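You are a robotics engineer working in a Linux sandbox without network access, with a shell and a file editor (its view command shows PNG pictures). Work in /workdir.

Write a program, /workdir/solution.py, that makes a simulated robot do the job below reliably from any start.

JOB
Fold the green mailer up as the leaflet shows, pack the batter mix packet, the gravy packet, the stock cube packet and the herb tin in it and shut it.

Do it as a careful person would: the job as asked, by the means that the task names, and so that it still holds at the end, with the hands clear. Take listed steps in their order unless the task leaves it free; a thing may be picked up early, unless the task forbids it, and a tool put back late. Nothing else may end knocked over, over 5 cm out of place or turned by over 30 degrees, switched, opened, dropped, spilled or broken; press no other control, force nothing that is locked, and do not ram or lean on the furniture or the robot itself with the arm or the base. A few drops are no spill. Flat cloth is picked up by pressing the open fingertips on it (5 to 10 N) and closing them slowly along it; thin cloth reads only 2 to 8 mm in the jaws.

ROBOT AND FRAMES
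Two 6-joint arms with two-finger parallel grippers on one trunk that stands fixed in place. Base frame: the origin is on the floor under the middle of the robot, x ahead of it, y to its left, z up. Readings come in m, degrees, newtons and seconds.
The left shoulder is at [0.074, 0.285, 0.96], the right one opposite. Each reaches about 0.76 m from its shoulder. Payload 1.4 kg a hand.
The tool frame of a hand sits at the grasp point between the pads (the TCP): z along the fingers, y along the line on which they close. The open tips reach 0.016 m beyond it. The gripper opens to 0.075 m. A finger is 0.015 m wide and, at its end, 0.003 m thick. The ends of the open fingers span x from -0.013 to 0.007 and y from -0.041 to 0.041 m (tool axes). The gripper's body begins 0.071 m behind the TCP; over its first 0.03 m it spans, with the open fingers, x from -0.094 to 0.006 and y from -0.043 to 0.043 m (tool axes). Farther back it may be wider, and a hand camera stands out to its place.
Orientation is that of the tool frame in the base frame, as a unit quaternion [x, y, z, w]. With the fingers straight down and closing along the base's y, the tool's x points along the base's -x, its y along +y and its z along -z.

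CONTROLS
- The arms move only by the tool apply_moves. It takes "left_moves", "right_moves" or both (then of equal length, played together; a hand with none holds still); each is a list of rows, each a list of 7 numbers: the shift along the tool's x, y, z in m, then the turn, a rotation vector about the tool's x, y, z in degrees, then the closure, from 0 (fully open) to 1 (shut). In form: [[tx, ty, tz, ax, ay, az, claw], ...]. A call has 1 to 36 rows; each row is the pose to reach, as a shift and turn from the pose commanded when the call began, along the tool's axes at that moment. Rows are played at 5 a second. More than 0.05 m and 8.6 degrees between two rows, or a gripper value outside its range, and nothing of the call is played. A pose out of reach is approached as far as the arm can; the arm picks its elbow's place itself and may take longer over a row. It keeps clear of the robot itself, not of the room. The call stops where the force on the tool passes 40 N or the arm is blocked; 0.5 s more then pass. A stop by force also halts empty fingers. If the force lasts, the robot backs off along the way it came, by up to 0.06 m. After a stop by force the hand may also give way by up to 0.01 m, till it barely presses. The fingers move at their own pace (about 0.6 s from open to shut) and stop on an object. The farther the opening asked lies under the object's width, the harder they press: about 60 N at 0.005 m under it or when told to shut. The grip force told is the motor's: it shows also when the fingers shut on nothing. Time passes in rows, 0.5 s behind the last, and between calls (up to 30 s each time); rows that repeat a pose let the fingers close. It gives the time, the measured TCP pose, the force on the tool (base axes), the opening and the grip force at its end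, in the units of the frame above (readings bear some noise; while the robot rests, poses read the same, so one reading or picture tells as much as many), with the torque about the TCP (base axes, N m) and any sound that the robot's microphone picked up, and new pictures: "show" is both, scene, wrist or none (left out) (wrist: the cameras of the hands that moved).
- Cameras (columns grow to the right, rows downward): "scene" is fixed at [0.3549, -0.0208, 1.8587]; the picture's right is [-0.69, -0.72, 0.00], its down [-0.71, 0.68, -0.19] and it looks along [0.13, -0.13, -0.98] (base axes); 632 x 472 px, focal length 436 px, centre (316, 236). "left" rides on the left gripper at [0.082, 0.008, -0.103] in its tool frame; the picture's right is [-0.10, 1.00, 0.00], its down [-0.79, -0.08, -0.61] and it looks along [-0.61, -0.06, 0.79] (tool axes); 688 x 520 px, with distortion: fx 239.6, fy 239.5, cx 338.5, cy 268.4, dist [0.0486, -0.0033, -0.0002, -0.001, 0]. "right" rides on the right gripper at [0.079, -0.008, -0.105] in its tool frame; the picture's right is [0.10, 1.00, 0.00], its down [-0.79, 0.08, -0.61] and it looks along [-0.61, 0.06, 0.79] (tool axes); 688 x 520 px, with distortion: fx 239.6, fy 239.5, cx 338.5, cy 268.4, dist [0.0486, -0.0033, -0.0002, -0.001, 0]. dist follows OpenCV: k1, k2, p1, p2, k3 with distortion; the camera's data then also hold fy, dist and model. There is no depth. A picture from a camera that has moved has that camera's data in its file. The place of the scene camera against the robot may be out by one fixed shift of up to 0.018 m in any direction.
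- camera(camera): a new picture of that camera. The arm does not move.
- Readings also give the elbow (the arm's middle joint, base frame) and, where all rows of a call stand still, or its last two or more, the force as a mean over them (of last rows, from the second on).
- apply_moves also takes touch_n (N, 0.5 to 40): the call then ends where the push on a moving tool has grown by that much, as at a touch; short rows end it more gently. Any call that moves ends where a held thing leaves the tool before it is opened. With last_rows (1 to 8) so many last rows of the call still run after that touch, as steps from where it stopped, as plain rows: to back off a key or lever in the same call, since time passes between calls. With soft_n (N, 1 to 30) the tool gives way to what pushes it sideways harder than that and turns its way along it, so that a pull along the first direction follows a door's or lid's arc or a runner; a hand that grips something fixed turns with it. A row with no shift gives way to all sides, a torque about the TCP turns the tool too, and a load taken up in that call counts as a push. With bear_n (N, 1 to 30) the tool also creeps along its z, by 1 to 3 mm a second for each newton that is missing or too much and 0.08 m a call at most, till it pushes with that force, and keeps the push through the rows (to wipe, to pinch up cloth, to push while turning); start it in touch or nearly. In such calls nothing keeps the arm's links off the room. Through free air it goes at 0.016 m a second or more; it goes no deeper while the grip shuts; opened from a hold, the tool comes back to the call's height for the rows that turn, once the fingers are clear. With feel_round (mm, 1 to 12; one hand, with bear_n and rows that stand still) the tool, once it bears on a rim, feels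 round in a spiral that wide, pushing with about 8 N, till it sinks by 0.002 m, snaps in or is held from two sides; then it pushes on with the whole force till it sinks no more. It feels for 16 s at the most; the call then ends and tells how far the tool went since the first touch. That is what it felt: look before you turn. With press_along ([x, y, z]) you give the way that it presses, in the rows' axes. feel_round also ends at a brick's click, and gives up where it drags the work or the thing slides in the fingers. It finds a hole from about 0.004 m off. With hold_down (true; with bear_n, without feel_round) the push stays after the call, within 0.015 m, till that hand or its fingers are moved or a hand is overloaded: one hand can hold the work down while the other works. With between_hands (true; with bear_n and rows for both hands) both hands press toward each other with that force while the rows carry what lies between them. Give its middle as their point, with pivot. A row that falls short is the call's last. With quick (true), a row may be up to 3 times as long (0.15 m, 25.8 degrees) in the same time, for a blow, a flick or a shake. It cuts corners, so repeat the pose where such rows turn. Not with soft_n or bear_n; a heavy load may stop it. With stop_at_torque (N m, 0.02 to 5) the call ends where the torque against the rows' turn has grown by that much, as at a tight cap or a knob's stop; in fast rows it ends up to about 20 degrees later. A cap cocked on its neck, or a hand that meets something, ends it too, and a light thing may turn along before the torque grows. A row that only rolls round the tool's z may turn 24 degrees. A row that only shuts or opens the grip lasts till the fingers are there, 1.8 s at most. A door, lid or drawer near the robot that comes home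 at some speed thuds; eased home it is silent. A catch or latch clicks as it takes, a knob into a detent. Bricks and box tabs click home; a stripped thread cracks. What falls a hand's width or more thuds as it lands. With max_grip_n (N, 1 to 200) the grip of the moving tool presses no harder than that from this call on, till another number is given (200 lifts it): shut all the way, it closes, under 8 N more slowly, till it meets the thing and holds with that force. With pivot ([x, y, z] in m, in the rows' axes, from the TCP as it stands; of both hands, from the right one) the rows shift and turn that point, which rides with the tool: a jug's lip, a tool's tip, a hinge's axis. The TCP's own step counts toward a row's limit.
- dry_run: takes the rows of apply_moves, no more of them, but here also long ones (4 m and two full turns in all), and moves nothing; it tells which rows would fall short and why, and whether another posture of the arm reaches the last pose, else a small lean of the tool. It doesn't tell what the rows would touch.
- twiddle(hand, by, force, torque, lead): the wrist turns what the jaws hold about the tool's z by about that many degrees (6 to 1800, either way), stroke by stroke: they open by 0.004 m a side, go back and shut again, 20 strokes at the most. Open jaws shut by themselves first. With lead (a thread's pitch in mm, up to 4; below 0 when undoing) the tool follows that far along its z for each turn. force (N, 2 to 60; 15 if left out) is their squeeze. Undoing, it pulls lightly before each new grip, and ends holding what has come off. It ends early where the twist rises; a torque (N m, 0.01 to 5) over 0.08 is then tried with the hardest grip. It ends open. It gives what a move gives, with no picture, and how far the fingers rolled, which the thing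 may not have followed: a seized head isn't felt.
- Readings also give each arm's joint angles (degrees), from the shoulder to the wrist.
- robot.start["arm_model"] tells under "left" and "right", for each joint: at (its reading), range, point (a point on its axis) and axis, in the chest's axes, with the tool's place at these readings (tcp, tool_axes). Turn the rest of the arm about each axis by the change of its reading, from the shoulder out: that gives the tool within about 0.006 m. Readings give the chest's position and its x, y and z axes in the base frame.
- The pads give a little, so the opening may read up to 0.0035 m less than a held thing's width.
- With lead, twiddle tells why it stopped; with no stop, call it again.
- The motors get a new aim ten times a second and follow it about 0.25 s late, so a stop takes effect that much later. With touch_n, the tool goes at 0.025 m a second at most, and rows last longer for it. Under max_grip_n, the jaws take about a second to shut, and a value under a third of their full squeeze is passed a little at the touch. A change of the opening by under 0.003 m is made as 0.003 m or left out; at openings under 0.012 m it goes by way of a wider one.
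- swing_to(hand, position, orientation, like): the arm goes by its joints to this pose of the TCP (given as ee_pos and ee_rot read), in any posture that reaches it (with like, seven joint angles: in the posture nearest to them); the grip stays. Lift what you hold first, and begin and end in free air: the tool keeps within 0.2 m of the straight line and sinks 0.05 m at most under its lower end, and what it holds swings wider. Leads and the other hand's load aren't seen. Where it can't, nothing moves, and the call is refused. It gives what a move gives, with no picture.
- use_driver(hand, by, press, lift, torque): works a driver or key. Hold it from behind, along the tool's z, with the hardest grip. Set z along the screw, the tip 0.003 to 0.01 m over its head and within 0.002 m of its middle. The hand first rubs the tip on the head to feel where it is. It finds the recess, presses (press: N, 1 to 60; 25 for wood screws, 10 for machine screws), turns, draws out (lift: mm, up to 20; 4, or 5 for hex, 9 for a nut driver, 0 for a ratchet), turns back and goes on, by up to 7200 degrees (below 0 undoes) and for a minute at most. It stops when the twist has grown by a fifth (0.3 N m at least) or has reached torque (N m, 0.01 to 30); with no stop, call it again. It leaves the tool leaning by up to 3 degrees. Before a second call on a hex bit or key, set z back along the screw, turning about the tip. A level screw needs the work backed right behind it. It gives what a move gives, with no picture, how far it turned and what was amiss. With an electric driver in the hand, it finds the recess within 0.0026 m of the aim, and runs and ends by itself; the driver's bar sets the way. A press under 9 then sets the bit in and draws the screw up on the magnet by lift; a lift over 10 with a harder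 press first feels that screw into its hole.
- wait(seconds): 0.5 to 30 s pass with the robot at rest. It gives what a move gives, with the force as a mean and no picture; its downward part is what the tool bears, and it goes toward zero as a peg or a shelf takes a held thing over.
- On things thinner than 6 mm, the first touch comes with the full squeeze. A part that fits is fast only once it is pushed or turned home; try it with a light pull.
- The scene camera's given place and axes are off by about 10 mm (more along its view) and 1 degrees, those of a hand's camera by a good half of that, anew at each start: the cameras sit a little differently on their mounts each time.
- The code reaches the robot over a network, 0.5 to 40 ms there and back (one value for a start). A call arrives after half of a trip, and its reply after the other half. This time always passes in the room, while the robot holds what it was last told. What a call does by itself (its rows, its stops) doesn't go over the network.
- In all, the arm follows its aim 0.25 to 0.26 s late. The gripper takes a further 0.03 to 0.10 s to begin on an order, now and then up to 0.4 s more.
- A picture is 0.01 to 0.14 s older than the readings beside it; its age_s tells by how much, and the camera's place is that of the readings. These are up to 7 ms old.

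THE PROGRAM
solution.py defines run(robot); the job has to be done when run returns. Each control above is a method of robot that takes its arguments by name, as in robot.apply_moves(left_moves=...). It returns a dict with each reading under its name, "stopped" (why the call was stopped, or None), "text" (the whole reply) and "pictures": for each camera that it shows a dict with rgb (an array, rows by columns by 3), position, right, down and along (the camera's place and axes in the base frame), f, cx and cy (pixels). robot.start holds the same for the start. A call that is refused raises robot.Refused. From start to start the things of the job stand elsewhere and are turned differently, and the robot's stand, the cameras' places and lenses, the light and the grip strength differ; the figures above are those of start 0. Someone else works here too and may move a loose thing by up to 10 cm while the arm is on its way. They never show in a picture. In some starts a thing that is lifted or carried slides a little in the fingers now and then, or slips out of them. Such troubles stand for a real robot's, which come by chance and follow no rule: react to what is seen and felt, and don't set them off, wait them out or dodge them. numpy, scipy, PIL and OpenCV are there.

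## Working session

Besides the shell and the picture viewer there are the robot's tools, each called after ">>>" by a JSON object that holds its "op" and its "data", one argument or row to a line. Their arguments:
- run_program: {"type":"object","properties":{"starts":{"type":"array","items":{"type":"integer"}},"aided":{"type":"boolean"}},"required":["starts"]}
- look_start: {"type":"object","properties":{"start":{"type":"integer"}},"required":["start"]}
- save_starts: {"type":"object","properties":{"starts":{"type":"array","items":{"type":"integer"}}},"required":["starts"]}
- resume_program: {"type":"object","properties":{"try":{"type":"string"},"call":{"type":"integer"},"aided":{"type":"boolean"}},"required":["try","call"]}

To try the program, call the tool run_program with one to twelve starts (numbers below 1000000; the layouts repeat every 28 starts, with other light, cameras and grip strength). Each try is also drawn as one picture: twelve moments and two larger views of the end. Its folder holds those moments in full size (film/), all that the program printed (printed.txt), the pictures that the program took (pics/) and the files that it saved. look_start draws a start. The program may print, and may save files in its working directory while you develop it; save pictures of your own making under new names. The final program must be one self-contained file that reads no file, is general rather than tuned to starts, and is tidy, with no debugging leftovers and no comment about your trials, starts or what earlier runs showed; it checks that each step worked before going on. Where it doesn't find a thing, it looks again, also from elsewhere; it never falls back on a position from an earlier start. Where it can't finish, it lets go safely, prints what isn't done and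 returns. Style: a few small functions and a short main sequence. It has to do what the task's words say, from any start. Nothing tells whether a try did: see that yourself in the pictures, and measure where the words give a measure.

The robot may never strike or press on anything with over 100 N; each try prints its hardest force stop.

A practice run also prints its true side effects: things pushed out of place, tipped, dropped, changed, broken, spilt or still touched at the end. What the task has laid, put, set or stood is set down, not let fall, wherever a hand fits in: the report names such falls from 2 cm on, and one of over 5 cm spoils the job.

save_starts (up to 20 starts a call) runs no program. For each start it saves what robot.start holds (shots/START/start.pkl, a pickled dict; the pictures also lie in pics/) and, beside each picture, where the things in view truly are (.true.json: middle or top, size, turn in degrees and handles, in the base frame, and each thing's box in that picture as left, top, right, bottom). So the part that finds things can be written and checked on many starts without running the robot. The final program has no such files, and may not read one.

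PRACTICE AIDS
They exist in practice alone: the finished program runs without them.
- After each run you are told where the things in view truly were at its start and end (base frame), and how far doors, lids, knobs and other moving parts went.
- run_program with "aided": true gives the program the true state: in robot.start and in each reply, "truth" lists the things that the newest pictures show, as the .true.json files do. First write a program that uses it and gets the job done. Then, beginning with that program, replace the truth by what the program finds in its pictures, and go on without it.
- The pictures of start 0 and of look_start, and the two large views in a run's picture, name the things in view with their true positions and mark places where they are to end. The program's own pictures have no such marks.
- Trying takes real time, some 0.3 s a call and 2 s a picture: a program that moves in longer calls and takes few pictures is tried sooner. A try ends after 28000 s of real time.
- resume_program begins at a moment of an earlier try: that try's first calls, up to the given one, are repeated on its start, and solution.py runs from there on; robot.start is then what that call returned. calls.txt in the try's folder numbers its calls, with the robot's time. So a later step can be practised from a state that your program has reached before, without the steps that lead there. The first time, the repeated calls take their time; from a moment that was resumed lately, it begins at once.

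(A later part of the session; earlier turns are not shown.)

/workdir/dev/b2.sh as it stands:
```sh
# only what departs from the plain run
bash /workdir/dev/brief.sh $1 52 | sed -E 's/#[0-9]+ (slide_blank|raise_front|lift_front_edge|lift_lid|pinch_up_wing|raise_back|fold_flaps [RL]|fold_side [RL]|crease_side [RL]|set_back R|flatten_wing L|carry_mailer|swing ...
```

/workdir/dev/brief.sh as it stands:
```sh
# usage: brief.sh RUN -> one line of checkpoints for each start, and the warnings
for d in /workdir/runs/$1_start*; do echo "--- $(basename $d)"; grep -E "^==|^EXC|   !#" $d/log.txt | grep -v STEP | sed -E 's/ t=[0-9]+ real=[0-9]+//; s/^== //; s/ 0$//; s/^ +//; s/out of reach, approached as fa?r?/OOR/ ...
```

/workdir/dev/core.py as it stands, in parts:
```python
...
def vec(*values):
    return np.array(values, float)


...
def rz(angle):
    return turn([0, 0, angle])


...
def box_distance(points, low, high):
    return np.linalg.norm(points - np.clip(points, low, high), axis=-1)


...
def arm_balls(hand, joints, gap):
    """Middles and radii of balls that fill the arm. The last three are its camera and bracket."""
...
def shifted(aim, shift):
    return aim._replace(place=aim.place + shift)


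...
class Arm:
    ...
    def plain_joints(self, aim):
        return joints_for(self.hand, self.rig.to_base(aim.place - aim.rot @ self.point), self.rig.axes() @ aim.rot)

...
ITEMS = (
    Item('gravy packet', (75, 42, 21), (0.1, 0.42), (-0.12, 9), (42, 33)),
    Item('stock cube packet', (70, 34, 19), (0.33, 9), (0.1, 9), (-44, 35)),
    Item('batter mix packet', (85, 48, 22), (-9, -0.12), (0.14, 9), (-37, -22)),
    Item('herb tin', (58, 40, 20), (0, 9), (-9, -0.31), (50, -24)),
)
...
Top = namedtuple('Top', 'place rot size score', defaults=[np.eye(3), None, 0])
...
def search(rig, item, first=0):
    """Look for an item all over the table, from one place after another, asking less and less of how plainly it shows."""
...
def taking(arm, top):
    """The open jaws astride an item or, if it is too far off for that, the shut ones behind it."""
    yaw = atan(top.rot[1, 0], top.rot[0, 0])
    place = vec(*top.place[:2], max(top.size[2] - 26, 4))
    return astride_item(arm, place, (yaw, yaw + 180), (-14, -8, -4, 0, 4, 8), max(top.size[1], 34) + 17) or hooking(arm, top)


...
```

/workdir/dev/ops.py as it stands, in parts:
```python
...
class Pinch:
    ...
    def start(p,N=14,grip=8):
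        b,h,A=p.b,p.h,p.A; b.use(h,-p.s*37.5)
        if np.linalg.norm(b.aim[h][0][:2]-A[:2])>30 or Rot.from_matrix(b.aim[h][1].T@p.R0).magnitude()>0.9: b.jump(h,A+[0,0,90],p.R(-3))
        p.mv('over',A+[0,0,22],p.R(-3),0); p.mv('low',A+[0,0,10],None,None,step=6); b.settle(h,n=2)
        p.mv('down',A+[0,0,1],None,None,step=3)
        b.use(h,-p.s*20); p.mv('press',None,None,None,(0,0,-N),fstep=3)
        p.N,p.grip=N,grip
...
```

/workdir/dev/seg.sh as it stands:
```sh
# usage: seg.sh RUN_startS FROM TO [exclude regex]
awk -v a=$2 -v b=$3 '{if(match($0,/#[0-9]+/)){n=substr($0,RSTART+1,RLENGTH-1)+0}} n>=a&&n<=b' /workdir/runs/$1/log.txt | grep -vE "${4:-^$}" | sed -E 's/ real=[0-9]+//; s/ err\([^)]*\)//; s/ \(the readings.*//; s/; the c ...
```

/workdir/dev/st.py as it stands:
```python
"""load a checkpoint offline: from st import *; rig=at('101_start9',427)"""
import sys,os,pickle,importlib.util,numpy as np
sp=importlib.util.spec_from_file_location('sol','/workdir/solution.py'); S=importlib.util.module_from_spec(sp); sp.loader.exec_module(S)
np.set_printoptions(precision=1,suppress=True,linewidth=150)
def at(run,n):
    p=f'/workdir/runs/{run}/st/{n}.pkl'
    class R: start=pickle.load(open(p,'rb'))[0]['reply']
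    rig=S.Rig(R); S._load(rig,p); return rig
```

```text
truly, at the end (base frame, m): green mailer left wall top middle [0.365, 0.294, 0.807], turned to 82.2 degrees (shut 90.0, open 0.0); green mailer left outer wall middle [0.365, 0.297, 0.774], turned to 89.6 degrees (shut 90.0, open 0.0); green mailer left lid wing middle [0.366, 0.286, 0.78], turned to 90.0 degrees (shut 90.0, open 0.0); green mailer left inner wall middle [0.366, 0.29, 0.775], turned to 97.1 degrees (shut 90.0, open 0.0); green mailer right wall top middle [0.382, 0.084, 0.806], turned to 94.1 degrees (shut 90.0, open 0.0); green mailer right outer wall middle [0.382, 0.081, 0.774], turned to 89.6 degrees (shut 90.0, open 0.0); green mailer right inner wall middle [0.382, 0.088, 0.774], turned to 85.2 degrees (shut 90.0, open 0.0); green mailer right lid wing middle [0.381, 0.094, 0.78], turned to 94.8 degrees (shut 90.0, open 0.0); green mailer lid middle [0.374, 0.189, 0.804], turned to 90.9 degrees (shut 90.0, open 0.0); green mailer front wall middle [0.307, 0.184, 0.774], turned to 89.2 degrees (shut 90.0, open 0.0); green mailer tuck flap middle [0.31, 0.184, 0.773], turned to 88.8 degrees (shut 90.0, open 0.0); green mailer back wall middle [0.439, 0.194, 0.774], turned to 91.2 degrees (shut 90.0, open 0.0); small steel tray middle [0.571, -0.088, 0.746], turned 112.0 degrees
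truly, parts that move: green mailer front wall turns from 90 (shut) to 0 (open) degrees: 0 at the start, 0 to 154.7 on the way, 89.2 at the end; green mailer back wall turns from 90 (shut) to 0 (open) degrees: -0 at the start, -0.1 to 153.1 on the way, 91.2 at the end; green mailer right outer wall turns from 90 (shut) to 0 (open) degrees: 0 at the start, 0 to 90.5 on the way, 89.6 at the end; green mailer right front ear turns from 90 (shut) to 0 (open) degrees: -0 at the start, -55.8 to 161.2 on the way, 89.6 at the end; green mailer left outer wall turns from 90 (shut) to 0 (open) degrees: 0 at the start, 0 to 90.4 on the way, 89.6 at the end; green mailer right wall top turns from 90 (shut) to 0 (open) degrees: 0 at the start, 0 to 99.2 on the way, 94.1 at the end; green mailer right back ear turns from 90 (shut) to 0 (open) degrees: 0 at the start, -45.2 to 161.3 on the way, 90.1 at the end; green mailer left front ear turns from 90 (shut) to 0 (open) degrees: -0 at the start, -57.1 to 158 on the way, 89.6 at the end
Stopped in pack_item: the batter mix packet didn't get to its place
Stopped in pack_item: the herb tin didn't get to its place
== #1089 END t=1528 real=2696

start 180: the program ran to its end; ended at 1469 s after 1091 calls; force stops 0; side effects: none; picture: runs/140_start180/film.png
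truly, at the start (base frame, m): green mailer middle [0.46, 0.294, 0.741], turned -121.0 degrees; batter mix packet middle [0.398, -0.112, 0.755], turned 111.0 degrees; green mailer inside top [0.464, 0.292, 0.743], turned -121.0 degrees; gravy packet middle [0.468, -0.089, 0.754], turned 106.0 degrees; stock cube packet middle [0.539, -0.066, 0.753], turned 110.0 degrees; herb tin middle [0.609, -0.044, 0.754], turned 105.0 degrees; green mailer right front ear middle [0.307, 0.229, 0.741], turned to -0.0 degrees (shut 90.0, open 0.0); green mailer right outer wall middle [0.388, 0.173, 0.741], turned to 0.0 degrees (shut 90.0, open 0.0); green mailer right wall top middle [0.369, 0.143, 0.741], turned to 0.0 degrees (shut 90.0, open 0.0); green mailer right inner wall middle [0.351, 0.112, 0.741], turned to 0.0 degrees (shut 90.0, open 0.0); green mailer front wall middle [0.376, 0.345, 0.741], turned to 0.0 degrees (shut 90.0, open 0.0); green mailer right back ear middle [0.475, 0.128, 0.741], turned to 0.0 degrees (shut 90.0, open 0.0); green mailer back wall middle [0.545, 0.243, 0.741], turned to -0.0 degrees (shut 90.0, open 0.0); pot stand frame middle [0.605, -0.565, 0.749], turned -90.0 degrees; green mailer right lid wing middle [0.568, 0.089, 0.741], turned to 0.0 degrees (shut 90.0, open 0.0); green mailer left front ear middle [0.446, 0.46, 0.741], turned to -0.0 degrees (shut 90.0, open 0.0)
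truly, at the end (base frame, m): green mailer middle [0.387, 0.187, 0.741], turned -87.0 degrees; green mailer left wall top middle [0.382, 0.292, 0.807], turned to 83.5 degrees (shut 90.0, open 0.0); green mailer left outer wall middle [0.382, 0.296, 0.774], turned to 89.6 degrees (shut 90.0, open 0.0); green mailer left lid wing middle [0.382, 0.282, 0.78], turned to 94.7 degrees (shut 90.0, open 0.0); green mailer left inner wall middle [0.382, 0.289, 0.775], turned to 95.8 degrees (shut 90.0, open 0.0); green mailer right wall top middle [0.392, 0.082, 0.807], turned to 85.1 degrees (shut 90.0, open 0.0); green mailer right outer wall middle [0.392, 0.079, 0.774], turned to 89.6 degrees (shut 90.0, open 0.0); green mailer right inner wall middle [0.392, 0.086, 0.775], turned to 94.3 degrees (shut 90.0, open 0.0); green mailer right lid wing middle [0.392, 0.091, 0.78], turned to 92.1 degrees (shut 90.0, open 0.0); green mailer lid middle [0.387, 0.187, 0.804], turned to 90.9 degrees (shut 90.0, open 0.0); small steel tray middle [0.501, -0.079, 0.746], turned 108.0 degrees; green mailer front wall middle [0.32, 0.184, 0.774], turned to 89.2 degrees (shut 90.0, open 0.0); green mailer tuck flap middle [0.323, 0.184, 0.773], turned to 88.8 degrees (shut 90.0, open 0.0); green mailer back wall middle [0.453, 0.191, 0.774], turned to 91.2 degrees (shut 90.0, open 0.0)
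truly, parts that move: green mailer right front ear turns from 90 (shut) to 0 (open) degrees: -0 at the start, -58.4 to 158.2 on the way, 89.6 at the end; green mailer right outer wall turns from 90 (shut) to 0 (open) degrees: 0 at the start, 0 to 90.4 on the way, 89.6 at the end; green mailer right wall top turns from 90 (shut) to 0 (open) degrees: 0 at the start, -0.3 to 98.2 on the way, 85.1 at the end; green mailer right inner wall turns from 90 (shut) to 0 (open) degrees: 0 at the start, -0.1 to 107.1 on the way, 94.3 at the end; green mailer front wall turns from 90 (shut) to 0 (open) degrees: 0 at the start, 0 to 156.4 on the way, 89.2 at the end; green mailer right back ear turns from 90 (shut) to 0 (open) degrees: 0 at the start, -53.9 to 155 on the way, 90 at the end; green mailer back wall turns from 90 (shut) to 0 (open) degrees: -0 at the start, -0.1 to 155.7 on the way, 91.2 at the end; green mailer right lid wing turns from 90 (shut) to 0 (open) degrees: 0 at the start, 0 to 159.9 on the way, 92.1 at the end
== #1091 END t=1468 real=2806

start 181: the program ran to its end; ended at 1219 s after 923 calls; force stops 0; side effects: none; picture: runs/140_start181/film.png
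truly, at the start (base frame, m): green mailer middle [0.454, 0.107, 0.741], turned -37.0 degrees; batter mix packet middle [0.509, -0.339, 0.755], turned 94.0 degrees; green mailer inside top [0.457, 0.11, 0.743], turned -37.0 degrees; gravy packet middle [0.583, -0.337, 0.754], turned 89.0 degrees; stock cube packet middle [0.657, -0.336, 0.753], turned 93.0 degrees; herb tin middle [0.731, -0.334, 0.754], turned 88.0 degrees; green mailer left front ear middle [0.288, 0.111, 0.741], turned to -0.0 degrees (shut 90.0, open 0.0); green mailer front wall middle [0.394, 0.029, 0.741], turned to 0.0 degrees (shut 90.0, open 0.0); green mailer left outer wall middle [0.342, 0.193, 0.741], turned to 0.0 degrees (shut 90.0, open 0.0); green mailer left wall top middle [0.314, 0.215, 0.741], turned to 0.0 degrees (shut 90.0, open 0.0); green mailer left inner wall middle [0.286, 0.236, 0.741], turned to 0.0 degrees (shut 90.0, open 0.0); green mailer right front ear middle [0.502, -0.052, 0.741], turned to -0.0 degrees (shut 90.0, open 0.0); green mailer left back ear middle [0.407, 0.267, 0.741], turned to 0.0 degrees (shut 90.0, open 0.0); green mailer back wall middle [0.515, 0.186, 0.741], turned to -0.0 degrees (shut 90.0, open 0.0); green mailer right outer wall middle [0.566, 0.022, 0.741], turned to 0.0 degrees (shut 90.0, open 0.0); green mailer right wall top middle [0.595, 0.0, 0.741], turned to 0.0 degrees (shut 90.0, open 0.0)
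truly, at the end (base frame, m): green mailer middle [0.39, 0.18, 0.741], turned -89.0 degrees; green mailer left wall top middle [0.389, 0.285, 0.807], turned to 82.6 degrees (shut 90.0, open 0.0); green mailer left outer wall middle [0.389, 0.289, 0.774], turned to 89.6 degrees (shut 90.0, open 0.0); green mailer left lid wing middle [0.388, 0.278, 0.78], turned to 89.1 degrees (shut 90.0, open 0.0); green mailer left inner wall middle [0.389, 0.282, 0.775], turned to 96.7 degrees (shut 90.0, open 0.0); green mailer right wall top middle [0.391, 0.075, 0.807], turned to 86.3 degrees (shut 90.0, open 0.0); green mailer right outer wall middle [0.392, 0.072, 0.774], turned to 89.6 degrees (shut 90.0, open 0.0); green mailer right inner wall middle [0.391, 0.079, 0.775], turned to 93.1 degrees (shut 90.0, open 0.0); green mailer right lid wing middle [0.391, 0.084, 0.78], turned to 92.2 degrees (shut 90.0, open 0.0); green mailer lid middle [0.39, 0.18, 0.804], turned to 90.9 degrees (shut 90.0, open 0.0); green mailer front wall middle [0.323, 0.179, 0.774], turned to 89.2 degrees (shut 90.0, open 0.0); green mailer tuck flap middle [0.326, 0.179, 0.773], turned to 88.8 degrees (shut 90.0, open 0.0); green mailer back wall middle [0.456, 0.181, 0.774], turned to 91.2 degrees (shut 90.0, open 0.0); small steel tray middle [0.617, -0.336, 0.746], turned 91.0 degrees
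truly, parts that move: green mailer left front ear turns from 90 (shut) to 0 (open) degrees: -0 at the start, -54.8 to 154.4 on the way, 89.6 at the end; green mailer front wall turns from 90 (shut) to 0 (open) degrees: 0 at the start, 0 to 154 on the way, 89.2 at the end; green mailer left outer wall turns from 90 (shut) to 0 (open) degrees: 0 at the start, 0 to 90.4 on the way, 89.6 at the end; green mailer left wall top turns from 90 (shut) to 0 (open) degrees: 0 at the start, 0 to 99.7 on the way, 82.6 at the end; green mailer left inner wall turns from 90 (shut) to 0 (open) degrees: 0 at the start, 0 to 99.3 on the way, 96.7 at the end; green mailer right front ear turns from 90 (shut) to 0 (open) degrees: -0 at the start, -53.4 to 152.5 on the way, 89.6 at the end; green mailer left back ear turns from 90 (shut) to 0 (open) degrees: 0 at the start, -45.5 to 159.1 on the way, 89.6 at the end; green mailer back wall turns from 90 (shut) to 0 (open) degrees: -0 at the start, -0 to 153.2 on the way, 91.2 at the end
== #923 END t=1219 real=2344

start 157: the program ran to its end; ended at 1183 s after 878 calls; force stops 0; side effects: none; picture: runs/140_start157/film.png
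truly, at the start (base frame, m): green mailer middle [0.301, 0.131, 0.741], turned -76.0 degrees; batter mix packet middle [0.6, -0.206, 0.755], turned -87.0 degrees; green mailer inside top [0.304, 0.132, 0.743], turned -76.0 degrees; gravy packet middle [0.526, -0.206, 0.754], turned -92.0 degrees; stock cube packet middle [0.452, -0.206, 0.753], turned -88.0 degrees; herb tin middle [0.378, -0.206, 0.754], turned -93.0 degrees; green mailer right outer wall middle [0.335, -0.005, 0.741], turned to 0.0 degrees (shut 90.0, open 0.0); green mailer back wall middle [0.397, 0.155, 0.741], turned to -0.0 degrees (shut 90.0, open 0.0); green mailer front wall middle [0.205, 0.107, 0.741], turned to 0.0 degrees (shut 90.0, open 0.0); green mailer right back ear middle [0.428, 0.024, 0.741], turned to 0.0 degrees (shut 90.0, open 0.0); green mailer right wall top middle [0.343, -0.04, 0.741], turned to 0.0 degrees (shut 90.0, open 0.0); green mailer right front ear middle [0.238, -0.023, 0.741], turned to -0.0 degrees (shut 90.0, open 0.0); green mailer right inner wall middle [0.352, -0.075, 0.741], turned to 0.0 degrees (shut 90.0, open 0.0); green mailer left outer wall middle [0.266, 0.268, 0.741], turned to 0.0 degrees (shut 90.0, open 0.0); green mailer lid middle [0.491, 0.179, 0.741], turned to 0.0 degrees (shut 90.0, open 0.0); green mailer left back ear middle [0.363, 0.286, 0.741], turned to 0.0 degrees (shut 90.0, open 0.0)
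truly, at the end (base frame, m): green mailer left wall top middle [0.374, 0.298, 0.807], turned to 85.4 degrees (shut 90.0, open 0.0); green mailer left outer wall middle [0.373, 0.301, 0.774], turned to 89.6 degrees (shut 90.0, open 0.0); green mailer left lid wing middle [0.374, 0.29, 0.78], turned to 89.1 degrees (shut 90.0, open 0.0); green mailer left inner wall middle [0.374, 0.294, 0.775], turned to 93.9 degrees (shut 90.0, open 0.0); green mailer right wall top middle [0.392, 0.088, 0.806], turned to 93.7 degrees (shut 90.0, open 0.0); green mailer right outer wall middle [0.392, 0.085, 0.774], turned to 89.6 degrees (shut 90.0, open 0.0); green mailer right lid wing middle [0.391, 0.097, 0.78], turned to 91.7 degrees (shut 90.0, open 0.0); green mailer right inner wall middle [0.391, 0.092, 0.774], turned to 85.7 degrees (shut 90.0, open 0.0); green mailer lid middle [0.383, 0.193, 0.804], turned to 90.9 degrees (shut 90.0, open 0.0); green mailer front wall middle [0.316, 0.187, 0.774], turned to 89.2 degrees (shut 90.0, open 0.0); green mailer tuck flap middle [0.319, 0.188, 0.773], turned to 88.8 degrees (shut 90.0, open 0.0); green mailer back wall middle [0.448, 0.199, 0.774], turned to 91.2 degrees (shut 90.0, open 0.0); small steel tray middle [0.492, -0.206, 0.746], turned -90.0 degrees
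truly, parts that move: green mailer right outer wall turns from 90 (shut) to 0 (open) degrees: 0 at the start, -0.1 to 90.4 on the way, 89.6 at the end; green mailer back wall turns from 90 (shut) to 0 (open) degrees: -0 at the start, -0 to 155.1 on the way, 91.2 at the end; green mailer front wall turns from 90 (shut) to 0 (open) degrees: 0 at the start, 0 to 154.4 on the way, 89.2 at the end; green mailer right back ear turns from 90 (shut) to 0 (open) degrees: 0 at the start, -52.3 to 157.2 on the way, 90.1 at the end; green mailer right wall top turns from 90 (shut) to 0 (open) degrees: 0 at the start, 0 to 98.4 on the way, 93.7 at the end; green mailer right front ear turns from 90 (shut) to 0 (open) degrees: -0 at the start, -53.8 to 155.9 on the way, 89.6 at the end; green mailer right inner wall turns from 90 (shut) to 0 (open) degrees: 0 at the start, 0 to 98.4 on the way, 85.7 at the end; green mailer left outer wall turns from 90 (shut) to 0 (open) degrees: 0 at the start, 0 to 90.4 on the way, 89.6 at the end
== #878 END t=1182 real=2305

start 158: the program ran to its end; ended at 1294 s after 959 calls; force stops 0; side effects: none; picture: runs/140_start158/film.png
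truly, at the start (base frame, m): green mailer middle [0.372, 0.208, 0.741], turned -85.0 degrees; batter mix packet middle [0.574, -0.131, 0.755], turned -86.0 degrees; green mailer inside top [0.376, 0.209, 0.743], turned -85.0 degrees; gravy packet middle [0.5, -0.132, 0.754], turned -91.0 degrees; stock cube packet middle [0.426, -0.133, 0.753], turned -87.0 degrees; herb tin middle [0.352, -0.133, 0.754], turned -92.0 degrees; green mailer front wall middle [0.274, 0.2, 0.741], turned to 0.0 degrees (shut 90.0, open 0.0); green mailer right front ear middle [0.287, 0.065, 0.741], turned to -0.0 degrees (shut 90.0, open 0.0); green mailer right outer wall middle [0.385, 0.068, 0.741], turned to 0.0 degrees (shut 90.0, open 0.0); green mailer right wall top middle [0.388, 0.032, 0.741], turned to 0.0 degrees (shut 90.0, open 0.0); green mailer left front ear middle [0.263, 0.334, 0.741], turned to -0.0 degrees (shut 90.0, open 0.0); green mailer back wall middle [0.471, 0.217, 0.741], turned to -0.0 degrees (shut 90.0, open 0.0); green mailer right inner wall middle [0.391, -0.003, 0.741], turned to 0.0 degrees (shut 90.0, open 0.0); green mailer left outer wall middle [0.359, 0.349, 0.741], turned to 0.0 degrees (shut 90.0, open 0.0); green mailer right back ear middle [0.481, 0.083, 0.741], turned to 0.0 degrees (shut 90.0, open 0.0); green mailer left wall top middle [0.356, 0.385, 0.741], turned to 0.0 degrees (shut 90.0, open 0.0)
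truly, at the end (base frame, m): green mailer left wall top middle [0.385, 0.287, 0.807], turned to 85.1 degrees (shut 90.0, open 0.0); green mailer left outer wall middle [0.384, 0.29, 0.774], turned to 89.6 degrees (shut 90.0, open 0.0); green mailer left lid wing middle [0.385, 0.279, 0.78], turned to 89.1 degrees (shut 90.0, open 0.0); green mailer left inner wall middle [0.385, 0.283, 0.775], turned to 94.2 degrees (shut 90.0, open 0.0); green mailer right wall top middle [0.398, 0.077, 0.807], turned to 82.2 degrees (shut 90.0, open 0.0); green mailer right outer wall middle [0.398, 0.073, 0.774], turned to 89.6 degrees (shut 90.0, open 0.0); green mailer right inner wall middle [0.398, 0.08, 0.775], turned to 97.1 degrees (shut 90.0, open 0.0); green mailer right lid wing middle [0.397, 0.085, 0.78], turned to 89.7 degrees (shut 90.0, open 0.0); small steel tray middle [0.461, -0.127, 0.746], turned -91.0 degrees; green mailer lid middle [0.392, 0.182, 0.804], turned to 90.8 degrees (shut 90.0, open 0.0); green mailer tuck flap middle [0.328, 0.177, 0.773], turned to 88.8 degrees (shut 90.0, open 0.0); green mailer front wall middle [0.325, 0.177, 0.774], turned to 89.2 degrees (shut 90.0, open 0.0); green mailer back wall middle [0.457, 0.186, 0.774], turned to 91.2 degrees (shut 90.0, open 0.0)
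truly, parts that move: green mailer front wall turns from 90 (shut) to 0 (open) degrees: 0 at the start, 0 to 154.8 on the way, 89.2 at the end; green mailer right front ear turns from 90 (shut) to 0 (open) degrees: -0 at the start, -54.3 to 157.1 on the way, 89.6 at the end; green mailer right outer wall turns from 90 (shut) to 0 (open) degrees: 0 at the start, -0.1 to 90.4 on the way, 89.6 at the end; green mailer right wall top turns from 90 (shut) to 0 (open) degrees: 0 at the start, 0 to 92 on the way, 82.2 at the end; green mailer left front ear turns from 90 (shut) to 0 (open) degrees: -0 at the start, -57.6 to 158.1 on the way, 89.6 at the end; green mailer back wall turns from 90 (shut) to 0 (open) degrees: -0 at the start, -0 to 157.4 on the way, 91.2 at the end; green mailer right inner wall turns from 90 (shut) to 0 (open) degrees: 0 at the start, 0 to 98.9 on the way, 97.1 at the end; green mailer left outer wall turns from 90 (shut) to 0 (open) degrees: 0 at the start, 0 to 90.4 on the way, 89.6 at the end
== #959 END t=1294 real=2446

start 166: the program ran to its end; ended at 1243 s after 893 calls; force stops 0; side effects: none; picture: runs/140_start166/film.png
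truly, at the start (base frame, m): green mailer middle [0.388, 0.104, 0.741], turned -56.0 degrees; batter mix packet middle [0.546, -0.287, 0.755], turned -73.0 degrees; green mailer inside top [0.391, 0.106, 0.743], turned -56.0 degrees; gravy packet middle [0.474, -0.305, 0.754], turned -78.0 degrees; stock cube packet middle [0.402, -0.323, 0.753], turned -74.0 degrees; herb tin middle [0.331, -0.342, 0.754], turned -79.0 degrees; green mailer front wall middle [0.306, 0.049, 0.741], turned to 0.0 degrees (shut 90.0, open 0.0); green mailer left front ear middle [0.231, 0.161, 0.741], turned to -0.0 degrees (shut 90.0, open 0.0); green mailer right front ear middle [0.382, -0.062, 0.741], turned to -0.0 degrees (shut 90.0, open 0.0); green mailer left outer wall middle [0.309, 0.221, 0.741], turned to 0.0 degrees (shut 90.0, open 0.0); green mailer right outer wall middle [0.466, -0.013, 0.741], turned to 0.0 degrees (shut 90.0, open 0.0); green mailer left wall top middle [0.289, 0.251, 0.741], turned to 0.0 degrees (shut 90.0, open 0.0); small steel tray middle [0.441, -0.314, 0.746], turned -76.0 degrees; green mailer right wall top middle [0.486, -0.043, 0.741], turned to 0.0 degrees (shut 90.0, open 0.0); green mailer back wall middle [0.47, 0.159, 0.741], turned to -0.0 degrees (shut 90.0, open 0.0); green mailer left inner wall middle [0.269, 0.28, 0.741], turned to 0.0 degrees (shut 90.0, open 0.0)
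truly, at the end (base frame, m): green mailer left wall top middle [0.395, 0.282, 0.807], turned to 81.8 degrees (shut 90.0, open 0.0); green mailer left outer wall middle [0.395, 0.286, 0.774], turned to 89.6 degrees (shut 90.0, open 0.0); green mailer left lid wing middle [0.394, 0.274, 0.78], turned to 89.1 degrees (shut 90.0, open 0.0); green mailer left inner wall middle [0.395, 0.278, 0.775], turned to 97.5 degrees (shut 90.0, open 0.0); green mailer right wall top middle [0.385, 0.072, 0.806], turned to 93.4 degrees (shut 90.0, open 0.0); green mailer right outer wall middle [0.385, 0.069, 0.774], turned to 89.6 degrees (shut 90.0, open 0.0); green mailer right inner wall middle [0.385, 0.076, 0.774], turned to 85.9 degrees (shut 90.0, open 0.0); green mailer right lid wing middle [0.385, 0.082, 0.78], turned to 93.1 degrees (shut 90.0, open 0.0); green mailer lid middle [0.39, 0.177, 0.804], turned to 90.9 degrees (shut 90.0, open 0.0); green mailer front wall middle [0.323, 0.18, 0.774], turned to 89.2 degrees (shut 90.0, open 0.0); green mailer tuck flap middle [0.326, 0.18, 0.773], turned to 88.8 degrees (shut 90.0, open 0.0); green mailer back wall middle [0.456, 0.174, 0.774], turned to 91.2 degrees (shut 90.0, open 0.0); small steel tray middle [0.441, -0.313, 0.746], turned -76.0 degrees
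truly, parts that move: green mailer front wall turns from 90 (shut) to 0 (open) degrees: 0 at the start, 0 to 150.2 on the way, 89.2 at the end; green mailer left front ear turns from 90 (shut) to 0 (open) degrees: -0 at the start, -40.3 to 156.1 on the way, 89.6 at the end; green mailer right front ear turns from 90 (shut) to 0 (open) degrees: -0 at the start, -40.3 to 160.2 on the way, 89.6 at the end; green mailer left outer wall turns from 90 (shut) to 0 (open) degrees: 0 at the start, 0 to 90.4 on the way, 89.6 at the end; green mailer right outer wall turns from 90 (shut) to 0 (open) degrees: 0 at the start, 0 to 90.4 on the way, 89.6 at the end; green mailer left wall top turns from 90 (shut) to 0 (open) degrees: 0 at the start, 0 to 92.8 on the way, 81.8 at the end; green mailer right wall top turns from 90 (shut) to 0 (open) degrees: 0 at the start, -0.7 to 98.7 on the way, 93.4 at the end; green mailer back wall turns from 90 (shut) to 0 (open) degrees: -0 at the start, -0 to 151.2 on the way, 91.2 at the end
== #893 END t=1242 real=2346

start 160: the program ran to its end; ended at 1331 s after 977 calls; force stops 0; side effects: none; picture: runs/140_start160/film.png
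truly, at the start (base frame, m): green mailer middle [0.34, 0.195, 0.741], turned -93.0 degrees; batter mix packet middle [0.244, -0.121, 0.755], turned -1.0 degrees; green mailer inside top [0.344, 0.195, 0.743], turned -93.0 degrees; gravy packet middle [0.239, -0.195, 0.754], turned -7.0 degrees; stock cube packet middle [0.233, -0.269, 0.753], turned -2.0 degrees; herb tin middle [0.227, -0.343, 0.754], turned -8.0 degrees; green mailer right outer wall middle [0.333, 0.054, 0.741], turned to 0.0 degrees (shut 90.0, open 0.0); green mailer right wall top middle [0.331, 0.019, 0.741], turned to 0.0 degrees (shut 90.0, open 0.0); green mailer right front ear middle [0.235, 0.066, 0.741], turned to -0.0 degrees (shut 90.0, open 0.0); green mailer right inner wall middle [0.329, -0.017, 0.741], turned to 0.0 degrees (shut 90.0, open 0.0); green mailer right back ear middle [0.431, 0.055, 0.741], turned to 0.0 degrees (shut 90.0, open 0.0); green mailer front wall middle [0.242, 0.201, 0.741], turned to 0.0 degrees (shut 90.0, open 0.0); green mailer back wall middle [0.439, 0.19, 0.741], turned to -0.0 degrees (shut 90.0, open 0.0); small steel tray middle [0.236, -0.229, 0.746], turned -5.0 degrees; green mailer right lid wing middle [0.531, 0.063, 0.741], turned to 0.0 degrees (shut 90.0, open 0.0); green mailer lid middle [0.537, 0.184, 0.741], turned to 0.0 degrees (shut 90.0, open 0.0)
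truly, at the end (base frame, m): green mailer left wall top middle [0.393, 0.292, 0.807], turned to 82.5 degrees (shut 90.0, open 0.0); green mailer left outer wall middle [0.393, 0.295, 0.774], turned to 89.6 degrees (shut 90.0, open 0.0); green mailer left lid wing middle [0.393, 0.284, 0.78], turned to 89.1 degrees (shut 90.0, open 0.0); green mailer left inner wall middle [0.393, 0.288, 0.775], turned to 96.8 degrees (shut 90.0, open 0.0); green mailer right wall top middle [0.399, 0.082, 0.807], turned to 80.9 degrees (shut 90.0, open 0.0); green mailer right outer wall middle [0.399, 0.078, 0.774], turned to 89.6 degrees (shut 90.0, open 0.0); green mailer right inner wall middle [0.399, 0.086, 0.776], turned to 98.4 degrees (shut 90.0, open 0.0); green mailer right lid wing middle [0.399, 0.091, 0.78], turned to 92.4 degrees (shut 90.0, open 0.0); green mailer lid middle [0.396, 0.187, 0.804], turned to 90.9 degrees (shut 90.0, open 0.0); green mailer front wall middle [0.329, 0.185, 0.774], turned to 89.2 degrees (shut 90.0, open 0.0); green mailer tuck flap middle [0.332, 0.185, 0.773], turned to 88.8 degrees (shut 90.0, open 0.0); green mailer back wall middle [0.462, 0.189, 0.774], turned to 91.2 degrees (shut 90.0, open 0.0); small steel tray middle [0.236, -0.229, 0.746], turned -5.0 degrees
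truly, parts that move: green mailer right outer wall turns from 90 (shut) to 0 (open) degrees: 0 at the start, 0 to 90.4 on the way, 89.6 at the end; green mailer right wall top turns from 90 (shut) to 0 (open) degrees: 0 at the start, 0 to 99.7 on the way, 80.9 at the end; green mailer right front ear turns from 90 (shut) to 0 (open) degrees: -0 at the start, -55.5 to 152.2 on the way, 89.6 at the end; green mailer right inner wall turns from 90 (shut) to 0 (open) degrees: 0 at the start, 0 to 110.5 on the way, 98.4 at the end; green mailer right back ear turns from 90 (shut) to 0 (open) degrees: 0 at the start, -42.5 to 154.9 on the way, 89.6 at the end; green mailer front wall turns from 90 (shut) to 0 (open) degrees: 0 at the start, 0 to 155.2 on the way, 89.2 at the end; green mailer back wall turns from 90 (shut) to 0 (open) degrees: -0 at the start, -0 to 152.2 on the way, 91.2 at the end; green mailer right lid wing turns from 90 (shut) to 0 (open) degrees: 0 at the start, -2.2 to 160.8 on the way, 92.4 at the end
Stopped in carry_mailer: out of reach, approached as far as the arm can: row 1 (row 1: the arm would meet the other arm; short by 0.009 m and 1.0 degrees)
== #977 END t=1331 real=2575
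```

```bash
cd /workdir; cp -r src src_140; bash dev/b2.sh 140 | cut -c1-260 | head -70
```

```text
--- 140_start145	.#46 slide_blank 1|#66 slide_blank 2|#86 slide_blank 3|#106 slide_blank 4|..........cc.#488 flatten_wing|.cc............!#991 stop (left hand): the held|#1021 END|
--- 140_start152	.....#61 pinch_up_wing 1|......cc.#415 flatten_wing|.cc...............!#1012 stop (left hand): the hel|#1042 END|
--- 140_start157	.....!#87 R hand OOR row 1 (row 1: the arm can't take tha|......cc.#398 flatten_wing|.cc..........!#847 stop (left hand): the held|#878 END|
--- 140_start158	...........cc.#394 flatten_wing|.cc..............!#929 stop (left hand): the held|#959 END|
--- 140_start160	.....G7|G6|G6|.......cc.#425 flatten_wing|.cc..!#539 L hand OOR row 2 (row 2: the arm would meet th|!#541 L hand OOR row 1 (row 1: the arm would meet th|!#543 L hand OOR row 1 (row 1: the arm would meet th|!#545 L hand OOR row 1 (row 1: the ar
--- 140_start166	...........cc.#393 flatten_wing|.cc..........#893 END|
--- 140_start171	...........cc.#386 flatten_wing|.cc..............!#944 stop (left hand): the held|#975 END|
--- 140_start175	.#49 slide_blank 1|..........cc.#423 flatten_wing|.cc..............#1020 END|
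--- 140_start177	...........cc.#393 flatten_wing|.cc....!#607 R hand OOR row 1 (row 1: the arm would meet th|!#609 R hand OOR row 1 (row 1: the arm would meet th|!#611 R hand OOR row 1 (row 1: the arm would meet th|!#613 R hand OOR row 1 (row 1: the arm would 
--- 140_start178	.....#53 pinch_up_wing 1|.......cc.#424 flatten_wing|.cc....!#616 stop (right hand): the hel|#625 pack_item batte 1|....!#805 stop (right hand): the hel|#813 pack_item herb  1|......!#1058 stop (left hand): the hel|#1089 END|
--- 140_start180	............!#416 R hand OOR row 1 (row 1: the arm can't take th|cc.#435 flatten_wing|.cc.....#673 pack_item stock 1|.......#974 fold_flaps L 1|..!#1061 stop (left hand): the hel|#1091 END|
--- 140_start181	...........cc.#401 flatten_wing|.cc..........#923 END|
```

```bash
cd /workdir && bash dev/seg.sh 140_start177 595 720 'bear_down|OOR|out of' | cut -c1-150 | head -70; echo; bash dev/seg.sh 140_start160 520 560 'bear_down|out of' | cut -c1-150 | head -30; echo; bash dev/seg.sh 140_start145 15 135 'bear_down' | cut -c1-190 | awk 'NR<=26 || /LOOK|==/'
```

```text
#595 LOOK r 0.81 d(1 1 0)
#595 FIND r stock 0.97/0.87 at(-50 33 22 0)
PACK #595 stock True true(-47 34 11 y-1 t0)
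== #595 pack_item batte 0 t=818
#597 FIND r batte 0.07/0.11
#598 FIND s batte 0.97/0.71 at(306 -167 25 9)
#600 FIND r batte 0.90/0.80 at(306 -167 25 6)
#603 lower r(320 -163 36) e(0 -1 -2) F(-1 0 -1) g66 
#614 lower r(309 -164 12) e(0 0 0) F(7 -1 21) g66 
#622 LOOK slr 0.80 at(373 69 -89)
== #622 pack_item batte 1 t=847
#624 FIND r batte 0.03/0.06
#625 FIND s batte 0.95/0.72 at(304 -167 25 9)
#627 FIND r batte 0.90/0.81 at(304 -166 25 9)
#630 lower r(318 -161 36) e(0 -1 -2) F(1 0 0) g66 
#641 lower r(306 -163 12) e(0 0 0) F(6 -1 17) g66 
#649 LOOK slr 0.79 at(373 69 -89)
== #649 pack_item batte 2 t=879
#651 FIND r batte 0.06/0.07
#652 FIND s batte 0.97/0.71 at(305 -165 25 9)
#654 FIND r batte 0.90/0.80 at(305 -165 25 10)
#657 lower r(319 -157 36) e(0 2 -2) F(1 1 0) g66 
#668 lower r(308 -161 12) e(0 0 0) F(6 -1 13) g66 
#676 LOOK slr 0.80 at(373 69 -89)
== #676 pack_item batte 3 t=910
#678 FIND r batte 0.11/0.19
#679 FIND s batte 0.56/0.70 at(288 -179 25 149)
#681 FIND r batte 0.00/0.00
#682 FIND s batte 0.97/0.71 at(303 -166 25 12)
#684 FIND r batte 0.93/0.85 at(302 -164 25 9)
#687 lower r(318 -158 33) e(0 0 -3) F(0 1 0) g66 
#692 lower r(305 -163 11) e(3 2 7) F(10 -2 27) g66 
#693 pick_up r(299 -163 13) e(-2 1 -1) F(5 1 7) g66 small(329 -211 6 97 0) 
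#694 grip r(298 -162 12) e(-4 3 -1) F(2 2 2) g49
#695 pick_up r(298 -164 69) e(-3 1 1) F(0 -1 -2) g49 
#696 travel<carry_in r(192 -14 106) e(2 -4 -4) F(2 -2 -1) g49 
#697 travel<carry_in r(-14 -27 108) e(2 -5 -4) F(3 -2 -1) g49 
#698 LOOK r 0.49 d(0 0 0)
#701 LOOK slr 0.78 at(373 69 -89)
#705 lower r(-32 -21 41) e(-1 1 -1) F(1 0 0) g49 
#710 lower r(-33 -23 7) e(4 -1 3) F(5 -2 6) g47 
#713 withdraw<set_down r(-17 -19 99) e(-1 3 -2) F(0 0 -1) g57 M+(0 -5 -1 t0) F=89 
#718 LOOK slr 0.84 at(369 69 -89)
#720 LOOK r 0.80 d(0 1 0)
#720 FIND r batte 0.94/0.71 at(-38 -20 25 0)
PACK #720 batte True true(-35 -20 13 y0 t0)
== #720 pack_item herb  0 t=964

#520 FIND s gravy 0.91/0.88 at(449 -155 24 82)
== #520 carry_mailer 0 t=711
#523 LOOK l 0.91 d(-1 4 0)
#526 grip_front l(-40 -65 41) e(0 2 -1) F(1 0 0) g38 
#527 grip l(-40 -65 40) e(0 2 -1) F(-1 1 0) g2 M+(1 4 0 t0)
#528 grip_front l(-41 -66 40) e(-1 1 -1) F(-2 -2 4) g2 
#546 carry_mailer l(138 -78 44) e(0 0 0) F(-1 0 0) g2 M+(177 -6 -1 t1) 
#554 LOOK slr 0.07 0.85 at(371 71 -90)
#559 LOOK slr 0.81 at(372 72 -90)

#18 LOOK slr 0.95 at(445 139 -123)
== #18 STEP lay it within reach t=25
== #18 slide_blank 0 t=25
#23 LOOK slr 0.92 at(443 142 -123)
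#26 touch_down l(-185 83 16) e(0 0 0) F(0 -1 1) g0 r(185 -83 13) e(0 0 -3) F(-1 0 1) g0 
#27 touch_down l(-184 83 4) e(1 0 4) F(-1 -1 8) g0 r(185 -83 -9) e(0 0 -9) F(1 -1 1) g0 
#28 lead l(-176 73 7) e(-5 4 0) F(-2 3 3) g0 r(181 -76 -15) e(10 -7 -10) F(5 -4 0) g0 
#29 lead l(-175 55 7) e(0 6 0) F(-2 4 1) g0 r(181 -75 -15) e(6 -10 -9) F(0 -4 -1) g0 M+(5 -6 3 t0) 
#30 lead l(-181 31 7) e(-2 4 -1) F(-3 4 2) g0 r(181 -74 -14) e(5 -17 -8) F(-1 -6 0) g0 M+(-5 -12 4 t0) 
#31 lead l(-184 14 7) e(-4 8 -1) F(-5 4 1) g0 r(181 -73 -13) e(4 -26 -9) F(0 -7 1) g0 M+(-3 -8 3 t0) 
#32 lead l(-186 -10 6) e(-5 5 -1) F(-3 4 0) g0 r(182 -71 -12) e(2 -34 -9) F(-1 -8 -1) g0 M+(-3 -12 4 t0) 
#33 lead l(-188 -28 6) e(-7 7 -1) F(-4 3 2) g0 r(182 -70 -12) e(1 -40 -11) F(-1 -10 -1) g0 M+(-3 -8 3 t0) 
#34 lead l(-188 -44 6) e(-9 12 -1) F(-4 5 2) g0 r(183 -70 -12) e(0 -44 -12) F(-2 -10 -2) g0 M+(-2 -7 2 t0) 
#35 lead l(-187 -72 6) e(-10 7 -2) F(-5 2 -1) g0 r(183 -69 -11) e(0 -47 -12) F(0 -10 -1) g0 M+(-6 -13 5 t0) 
#36 lead l(-184 -92 5) e(-9 5 -2) F(-4 4 1) g0 r(186 -67 -11) e(4 -50 -12) F(2 -10 -2) g0 M+(-2 -9 3 t0) 
#37 lead l(-182 -105 5) e(-8 5 -2) F(-5 3 1) g0 r(187 -67 -11) e(8 -52 -13) F(4 -12 -1) g0 M+(-1 -7 2 t0) 
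#38 lead l(-181 -105 5) e(-7 4 -3) F(-2 2 1) g0 r(187 -67 -11) e(10 -52 -13) F(5 -11 -1) g0 
#39 lead l(-181 -105 4) e(-6 3 -3) F(-3 1 3) g0 r(187 -67 -11) e(13 -52 -13) F(5 -11 -2) g0 
#40 lead l(-181 -106 4) e(-5 1 -4) F(-3 -2 1) g0 r(187 -67 -11) e(15 -52 -13) F(6 -12 -1) g0 
#41 slide_blank l(-196 -100 56) e(-1 1 -4) F(1 0 0) g0 r(195 -40 57) e(0 -2 -3) F(-1 0 0) g0 
#46 LOOK slr 0.97 at(369 182 -93)
== #46 slide_blank 1 t=62
#51 LOOK slr 0.93 at(369 182 -94)
#54 touch_down l(-185 84 14) e(0 1 -2) F(0 1 1) g0 r(185 -82 13) e(0 1 -3) F(-1 0 0) g0 
#55 touch_down l(-185 84 4) e(0 1 4) F(0 1 8) g0 r(185 -83 -8) e(0 0 -8) F(0 0 2) g0 
#56 lead l(-177 79 7) e(-6 10 0) F(-2 5 2) g0 r(177 -77 -13) e(6 -8 -8) F(3 -5 3) g0 
#66 LOOK slr 0.97 at(366 179 -92)
== #66 slide_blank 2 t=86
#71 LOOK slr 0.93 at(366 179 -92)
#86 LOOK slr 0.97 at(364 178 -91)
== #86 slide_blank 3 t=110
#91 LOOK slr 0.93 at(364 178 -92)
#106 LOOK slr 0.97 at(362 177 -91)
== #106 slide_blank 4 t=134
#111 LOOK slr 0.92 at(362 177 -91)
#126 LOOK slr 0.97 at(361 177 -90)
== #126 STEP fold the front wall t=158
== #126 raise_front 0 t=158
== #126 lift_front_edge 0 t=158
== #126 lift_lid 0 t=158
== #126 pinch_up_wing 0 t=158
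#128 LOOK l 0.95 d(-3 -2 -2)
```

```bash
cd /workdir && python3 - <<'E'
import glob,re,collections
H=collections.Counter(); low=collections.defaultdict(list); sl=collections.defaultdict(list)
for f in sorted(glob.glob('runs/1[34]*/log.txt')):
    L=open(f).read().split('\n'); st=int(re.search(r'start(\d+)',f).group(1)); n=0
    for a,b in zip(L,L[1:]):
        if ' touch_down ' in a and ' lead ' in b:
            n+=1
            for h,z in re.findall(r' ([lr])\(\S+ \S+ (\S+)\)',a):
                H[int(z)]+=1
                if int(z)<-4: low[st%28].append((st,n,h,int(z)))
    if n: sl[st%28].append(n)
print(sorted(H.items()))
for k,v in sorted(low.items()): print(k,v)
print(dict(sorted(sl.items())))
E
cat > dev/t4.py <<'E'
from st import *
rig=at('140_start177',622); arm=rig.right
top=S.Top(S.vec(304,-166,25),S.rz(9),S.ITEMS[2].size)
aim=S.taking(arm,top); print(aim.place,aim.rot[:,2].round(2),arm.plain_joints(aim))
for h in (-8,0,10,30,60):
    m,r=S.arm_balls('right',arm.plain_joints(S.shifted(aim,h*S.UP)),aim.gap); d=S.box_distance(m,*S.TRUNK)-r; print(h,d.min().round(),d.argmin(),m[d.argmin()])
E
cd dev; python3 t4.py
```

```text
[(-12, 3), (-11, 4), (-10, 1), (-9, 2), (-8, 1), (-7, 4), (-6, 6), (-5, 2), (-4, 1), (-3, 9), (-2, 11), (-1, 16), (0, 17), (1, 27), (2, 18), (3, 12), (4, 21), (5, 9), (6, 8), (7, 2), (8, 2), (9, 3), (10, 3)]
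0 [(84, 1, 'l', -7)]
1 [(141, 1, 'r', -7)]
5 [(145, 1, 'r', -9), (145, 2, 'r', -8), (145, 3, 'r', -10), (145, 4, 'r', -12), (145, 5, 'r', -9)]
8 [(92, 1, 'r', -5)]
9 [(177, 1, 'l', -7)]
11 [(95, 1, 'r', -6), (95, 1, 'r', -6)]
14 [(98, 1, 'r', -6)]
17 [(73, 1, 'r', -5)]
20 [(104, 1, 'r', -12), (104, 2, 'r', -11), (104, 3, 'r', -11), (104, 4, 'r', -11), (104, 5, 'r', -11), (104, 1, 'r', -12)]
21 [(77, 1, 'r', -6), (133, 1, 'l', -7)]
27 [(83, 1, 'r', -6), (139, 1, 'l', -6)]
{0: [1, 1], 1: [2], 2: [1], 3: [1, 1, 1], 4: [2, 2, 1], 5: [5], 6: [2, 2, 1], 7: [2, 2, 2], 8: [1], 9: [1, 1], 10: [1], 11: [2, 1], 12: [1, 1, 1, 1], 13: [1, 1], 14: [1], 16: [2, 2], 17: [1, 1], 18: [2, 1], 19: [1, 1], 20: [5, 1, 1, 1, 1], 21: [1, 1, 1], 22: [2, 2], 23: [2, 2, 2, 2, 2], 24: [1, 1], 25: [2, 2], 26: [1, 1, 1], 27: [1, 1]}
[ 304. -166.    4.] [-0.5 -0.2 -0.8] [  1.5  15.2 151.3  26.7  59.6 -99.8]
-8 -1.0 33 [ 186.3 -248.8  827. ]
0 -2.0 33 [ 186.3 -248.8  835. ]
10 -2.0 33 [ 186.3 -248.8  845. ]
30 -2.0 33 [ 186.3 -248.8  865. ]
60 -1.0 33 [ 186.3 -248.8  895. ]
```

```bash
cd /workdir && python3 - <<'E'
import glob,re,collections
rows=[]
for f in sorted(glob.glob('runs/1[234]*/log.txt')):
    if int(f.split('/')[1][:3])<127: continue
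    L=open(f).read().split('\n'); st=int(re.search(r'start(\d+)',f).group(1)); n=0
    for a,b in zip(L,L[1:]):
        if ' touch_down ' in a and (' lead ' in b or 'slide_blank' in b):
            n+=1
            for h,z,fz in re.findall(r' ([lr])\(\S+ \S+ (\S+)\) e\([^)]*\) F\(\S+ \S+ (\S+)\)',a): rows.append((int(fz),int(z),h,st,n))
T=collections.defaultdict(list)
for r in rows: T[r[0]].append(r)
for k in sorted(T): print(k,len(T[k]),min(r[1] for r in T[k]),max(r[1] for r in T[k]),[r[1:] for r in T[k]] if k<3 else '')
E
grep -E "touch_down| lead |LOOK" runs/137_start141/log.txt | sed -n 4,16p | cut -c1-170; echo; grep -E "touch_down| lead |LOOK" runs/140_start177/log.txt | sed -n 4,12p | cut -c1-170
```

```text
0 5 -13 -7 [(-12, 'r', 61, 1), (-13, 'r', 57, 1), (-9, 'r', 61, 1), (-7, 'r', 141, 1), (-10, 'r', 145, 3)]
1 2 -12 -9 [(-9, 'r', 145, 1), (-12, 'r', 145, 4)]
2 2 -9 -8 [(-8, 'r', 145, 2), (-9, 'r', 145, 5)]
6 21 -6 2 
7 28 -7 4 
8 51 -3 5 
9 58 -12 6 
10 34 -11 6 
11 30 -11 10 
12 12 -11 10 
13 6 -2 9 
15 1 9 9 
#23 LOOK slr 0.93 at(423 124 -110) err(7 -3 -1)
#26 touch_down l(-185 84 14) e(0 1 -2) F(1 0 1) g0 r(184 -83 13) e(-1 0 -3) F(-1 1 0) g0 
#27 touch_down l(-186 85 6) e(-1 2 6) F(0 -1 11) g0 r(186 -84 -7) e(1 -1 -7) F(-1 -1 0) g0 
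#28 lead l(-175 71 7) e(-4 2 -2) F(-2 5 1) g0 r(188 -81 -12) e(17 -12 -8) F(6 -5 0) g0 
#29 lead l(-178 53 6) e(4 1 -3) F(-1 3 -1) g0 r(188 -81 -11) e(22 -12 -8) F(6 -5 1) g0 M+(2 -9 3 t0) 
#30 lead l(-188 29 6) e(7 -5 -3) F(-1 2 -1) g0 r(185 -81 -8) e(34 -18 -7) F(7 -5 2) g0 M+(-7 -12 4 t0) 
#31 lead l(-195 12 5) e(12 -8 -4) F(2 -1 1) g0 r(182 -80 -6) e(46 -23 -7) F(9 -6 1) g0 M+(-5 -7 3 t0) 
#32 lead l(-205 1 5) e(15 -4 -4) F(2 -1 2) g0 r(177 -80 -3) e(48 -27 -7) F(9 -7 1) g0 M+(-3 -3 1 t0) 
#33 lead l(-216 -13 5) e(17 1 -5) F(2 1 1) g0 r(178 -79 -3) e(54 -32 -8) F(11 -7 1) g0 M+(-3 -4 2 t0) 
#34 lead l(-230 -35 5) e(14 0 -5) F(0 3 2) g0 r(177 -80 -3) e(61 -33 -9) F(11 -7 0) g0 M+(-6 -8 3 t0) 
#35 lead l(-237 -53 5) e(15 0 -4) F(-1 4 2) g0 r(175 -81 -2) e(65 -34 -9) F(12 -8 1) g0 M+(-5 -7 2 t0) 
#36 lead l(-237 -53 5) e(15 0 -4) F(0 3 1) g0 r(174 -81 -1) e(65 -34 -10) F(13 -8 -1) g0 
#37 lead l(-237 -53 5) e(15 0 -4) F(0 4 1) g0 r(174 -81 -1) e(64 -34 -9) F(11 -6 -1) g0 

#23 LOOK slr 0.94 at(307 131 -74) err(3 -2 0)
#26 touch_down l(-185 83 14) e(0 0 -2) F(0 0 0) g0 r(186 -84 14) e(1 -1 -2) F(2 0 0) g0 
#27 touch_down l(-184 91 -7) e(1 8 -7) F(0 3 9) g0 r(184 -81 -2) e(-1 2 -2) F(0 -1 9) g0 
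#28 lead l(-175 83 -6) e(-4 14 -2) F(-2 6 4) g0 r(175 -70 -1) e(4 -1 -2) F(0 0 1) g0 
#29 lead l(-175 84 -6) e(-2 -6 -2) F(-2 -2 2) g0 r(168 -65 -1) e(6 0 -2) F(1 0 3) g0 M+(-4 3 1 t0) 
#30 lead l(-176 100 -6) e(-3 -13 -2) F(0 1 1) g0 r(160 -62 -1) e(10 -2 -2) F(1 1 2) g0 M+(-6 11 -3 t0) 
#31 lead l(-177 122 -7) e(-2 -15 -4) F(0 2 1) g0 r(150 -56 -1) e(13 -2 -2) F(1 1 2) g0 M+(-7 13 -3 t0) 
#32 lead l(-178 147 -8) e(-3 -13 -5) F(0 3 1) g0 r(137 -51 -2) e(13 -2 -3) F(5 -3 2) g0 M+(-10 14 -3 t0) 
#33 lead l(-179 161 -9) e(-4 -19 -5) F(-2 2 0) g0 r(129 -47 -2) e(16 -3 -3) F(5 -4 2) g0 M+(-6 8 -2 t0) 
```

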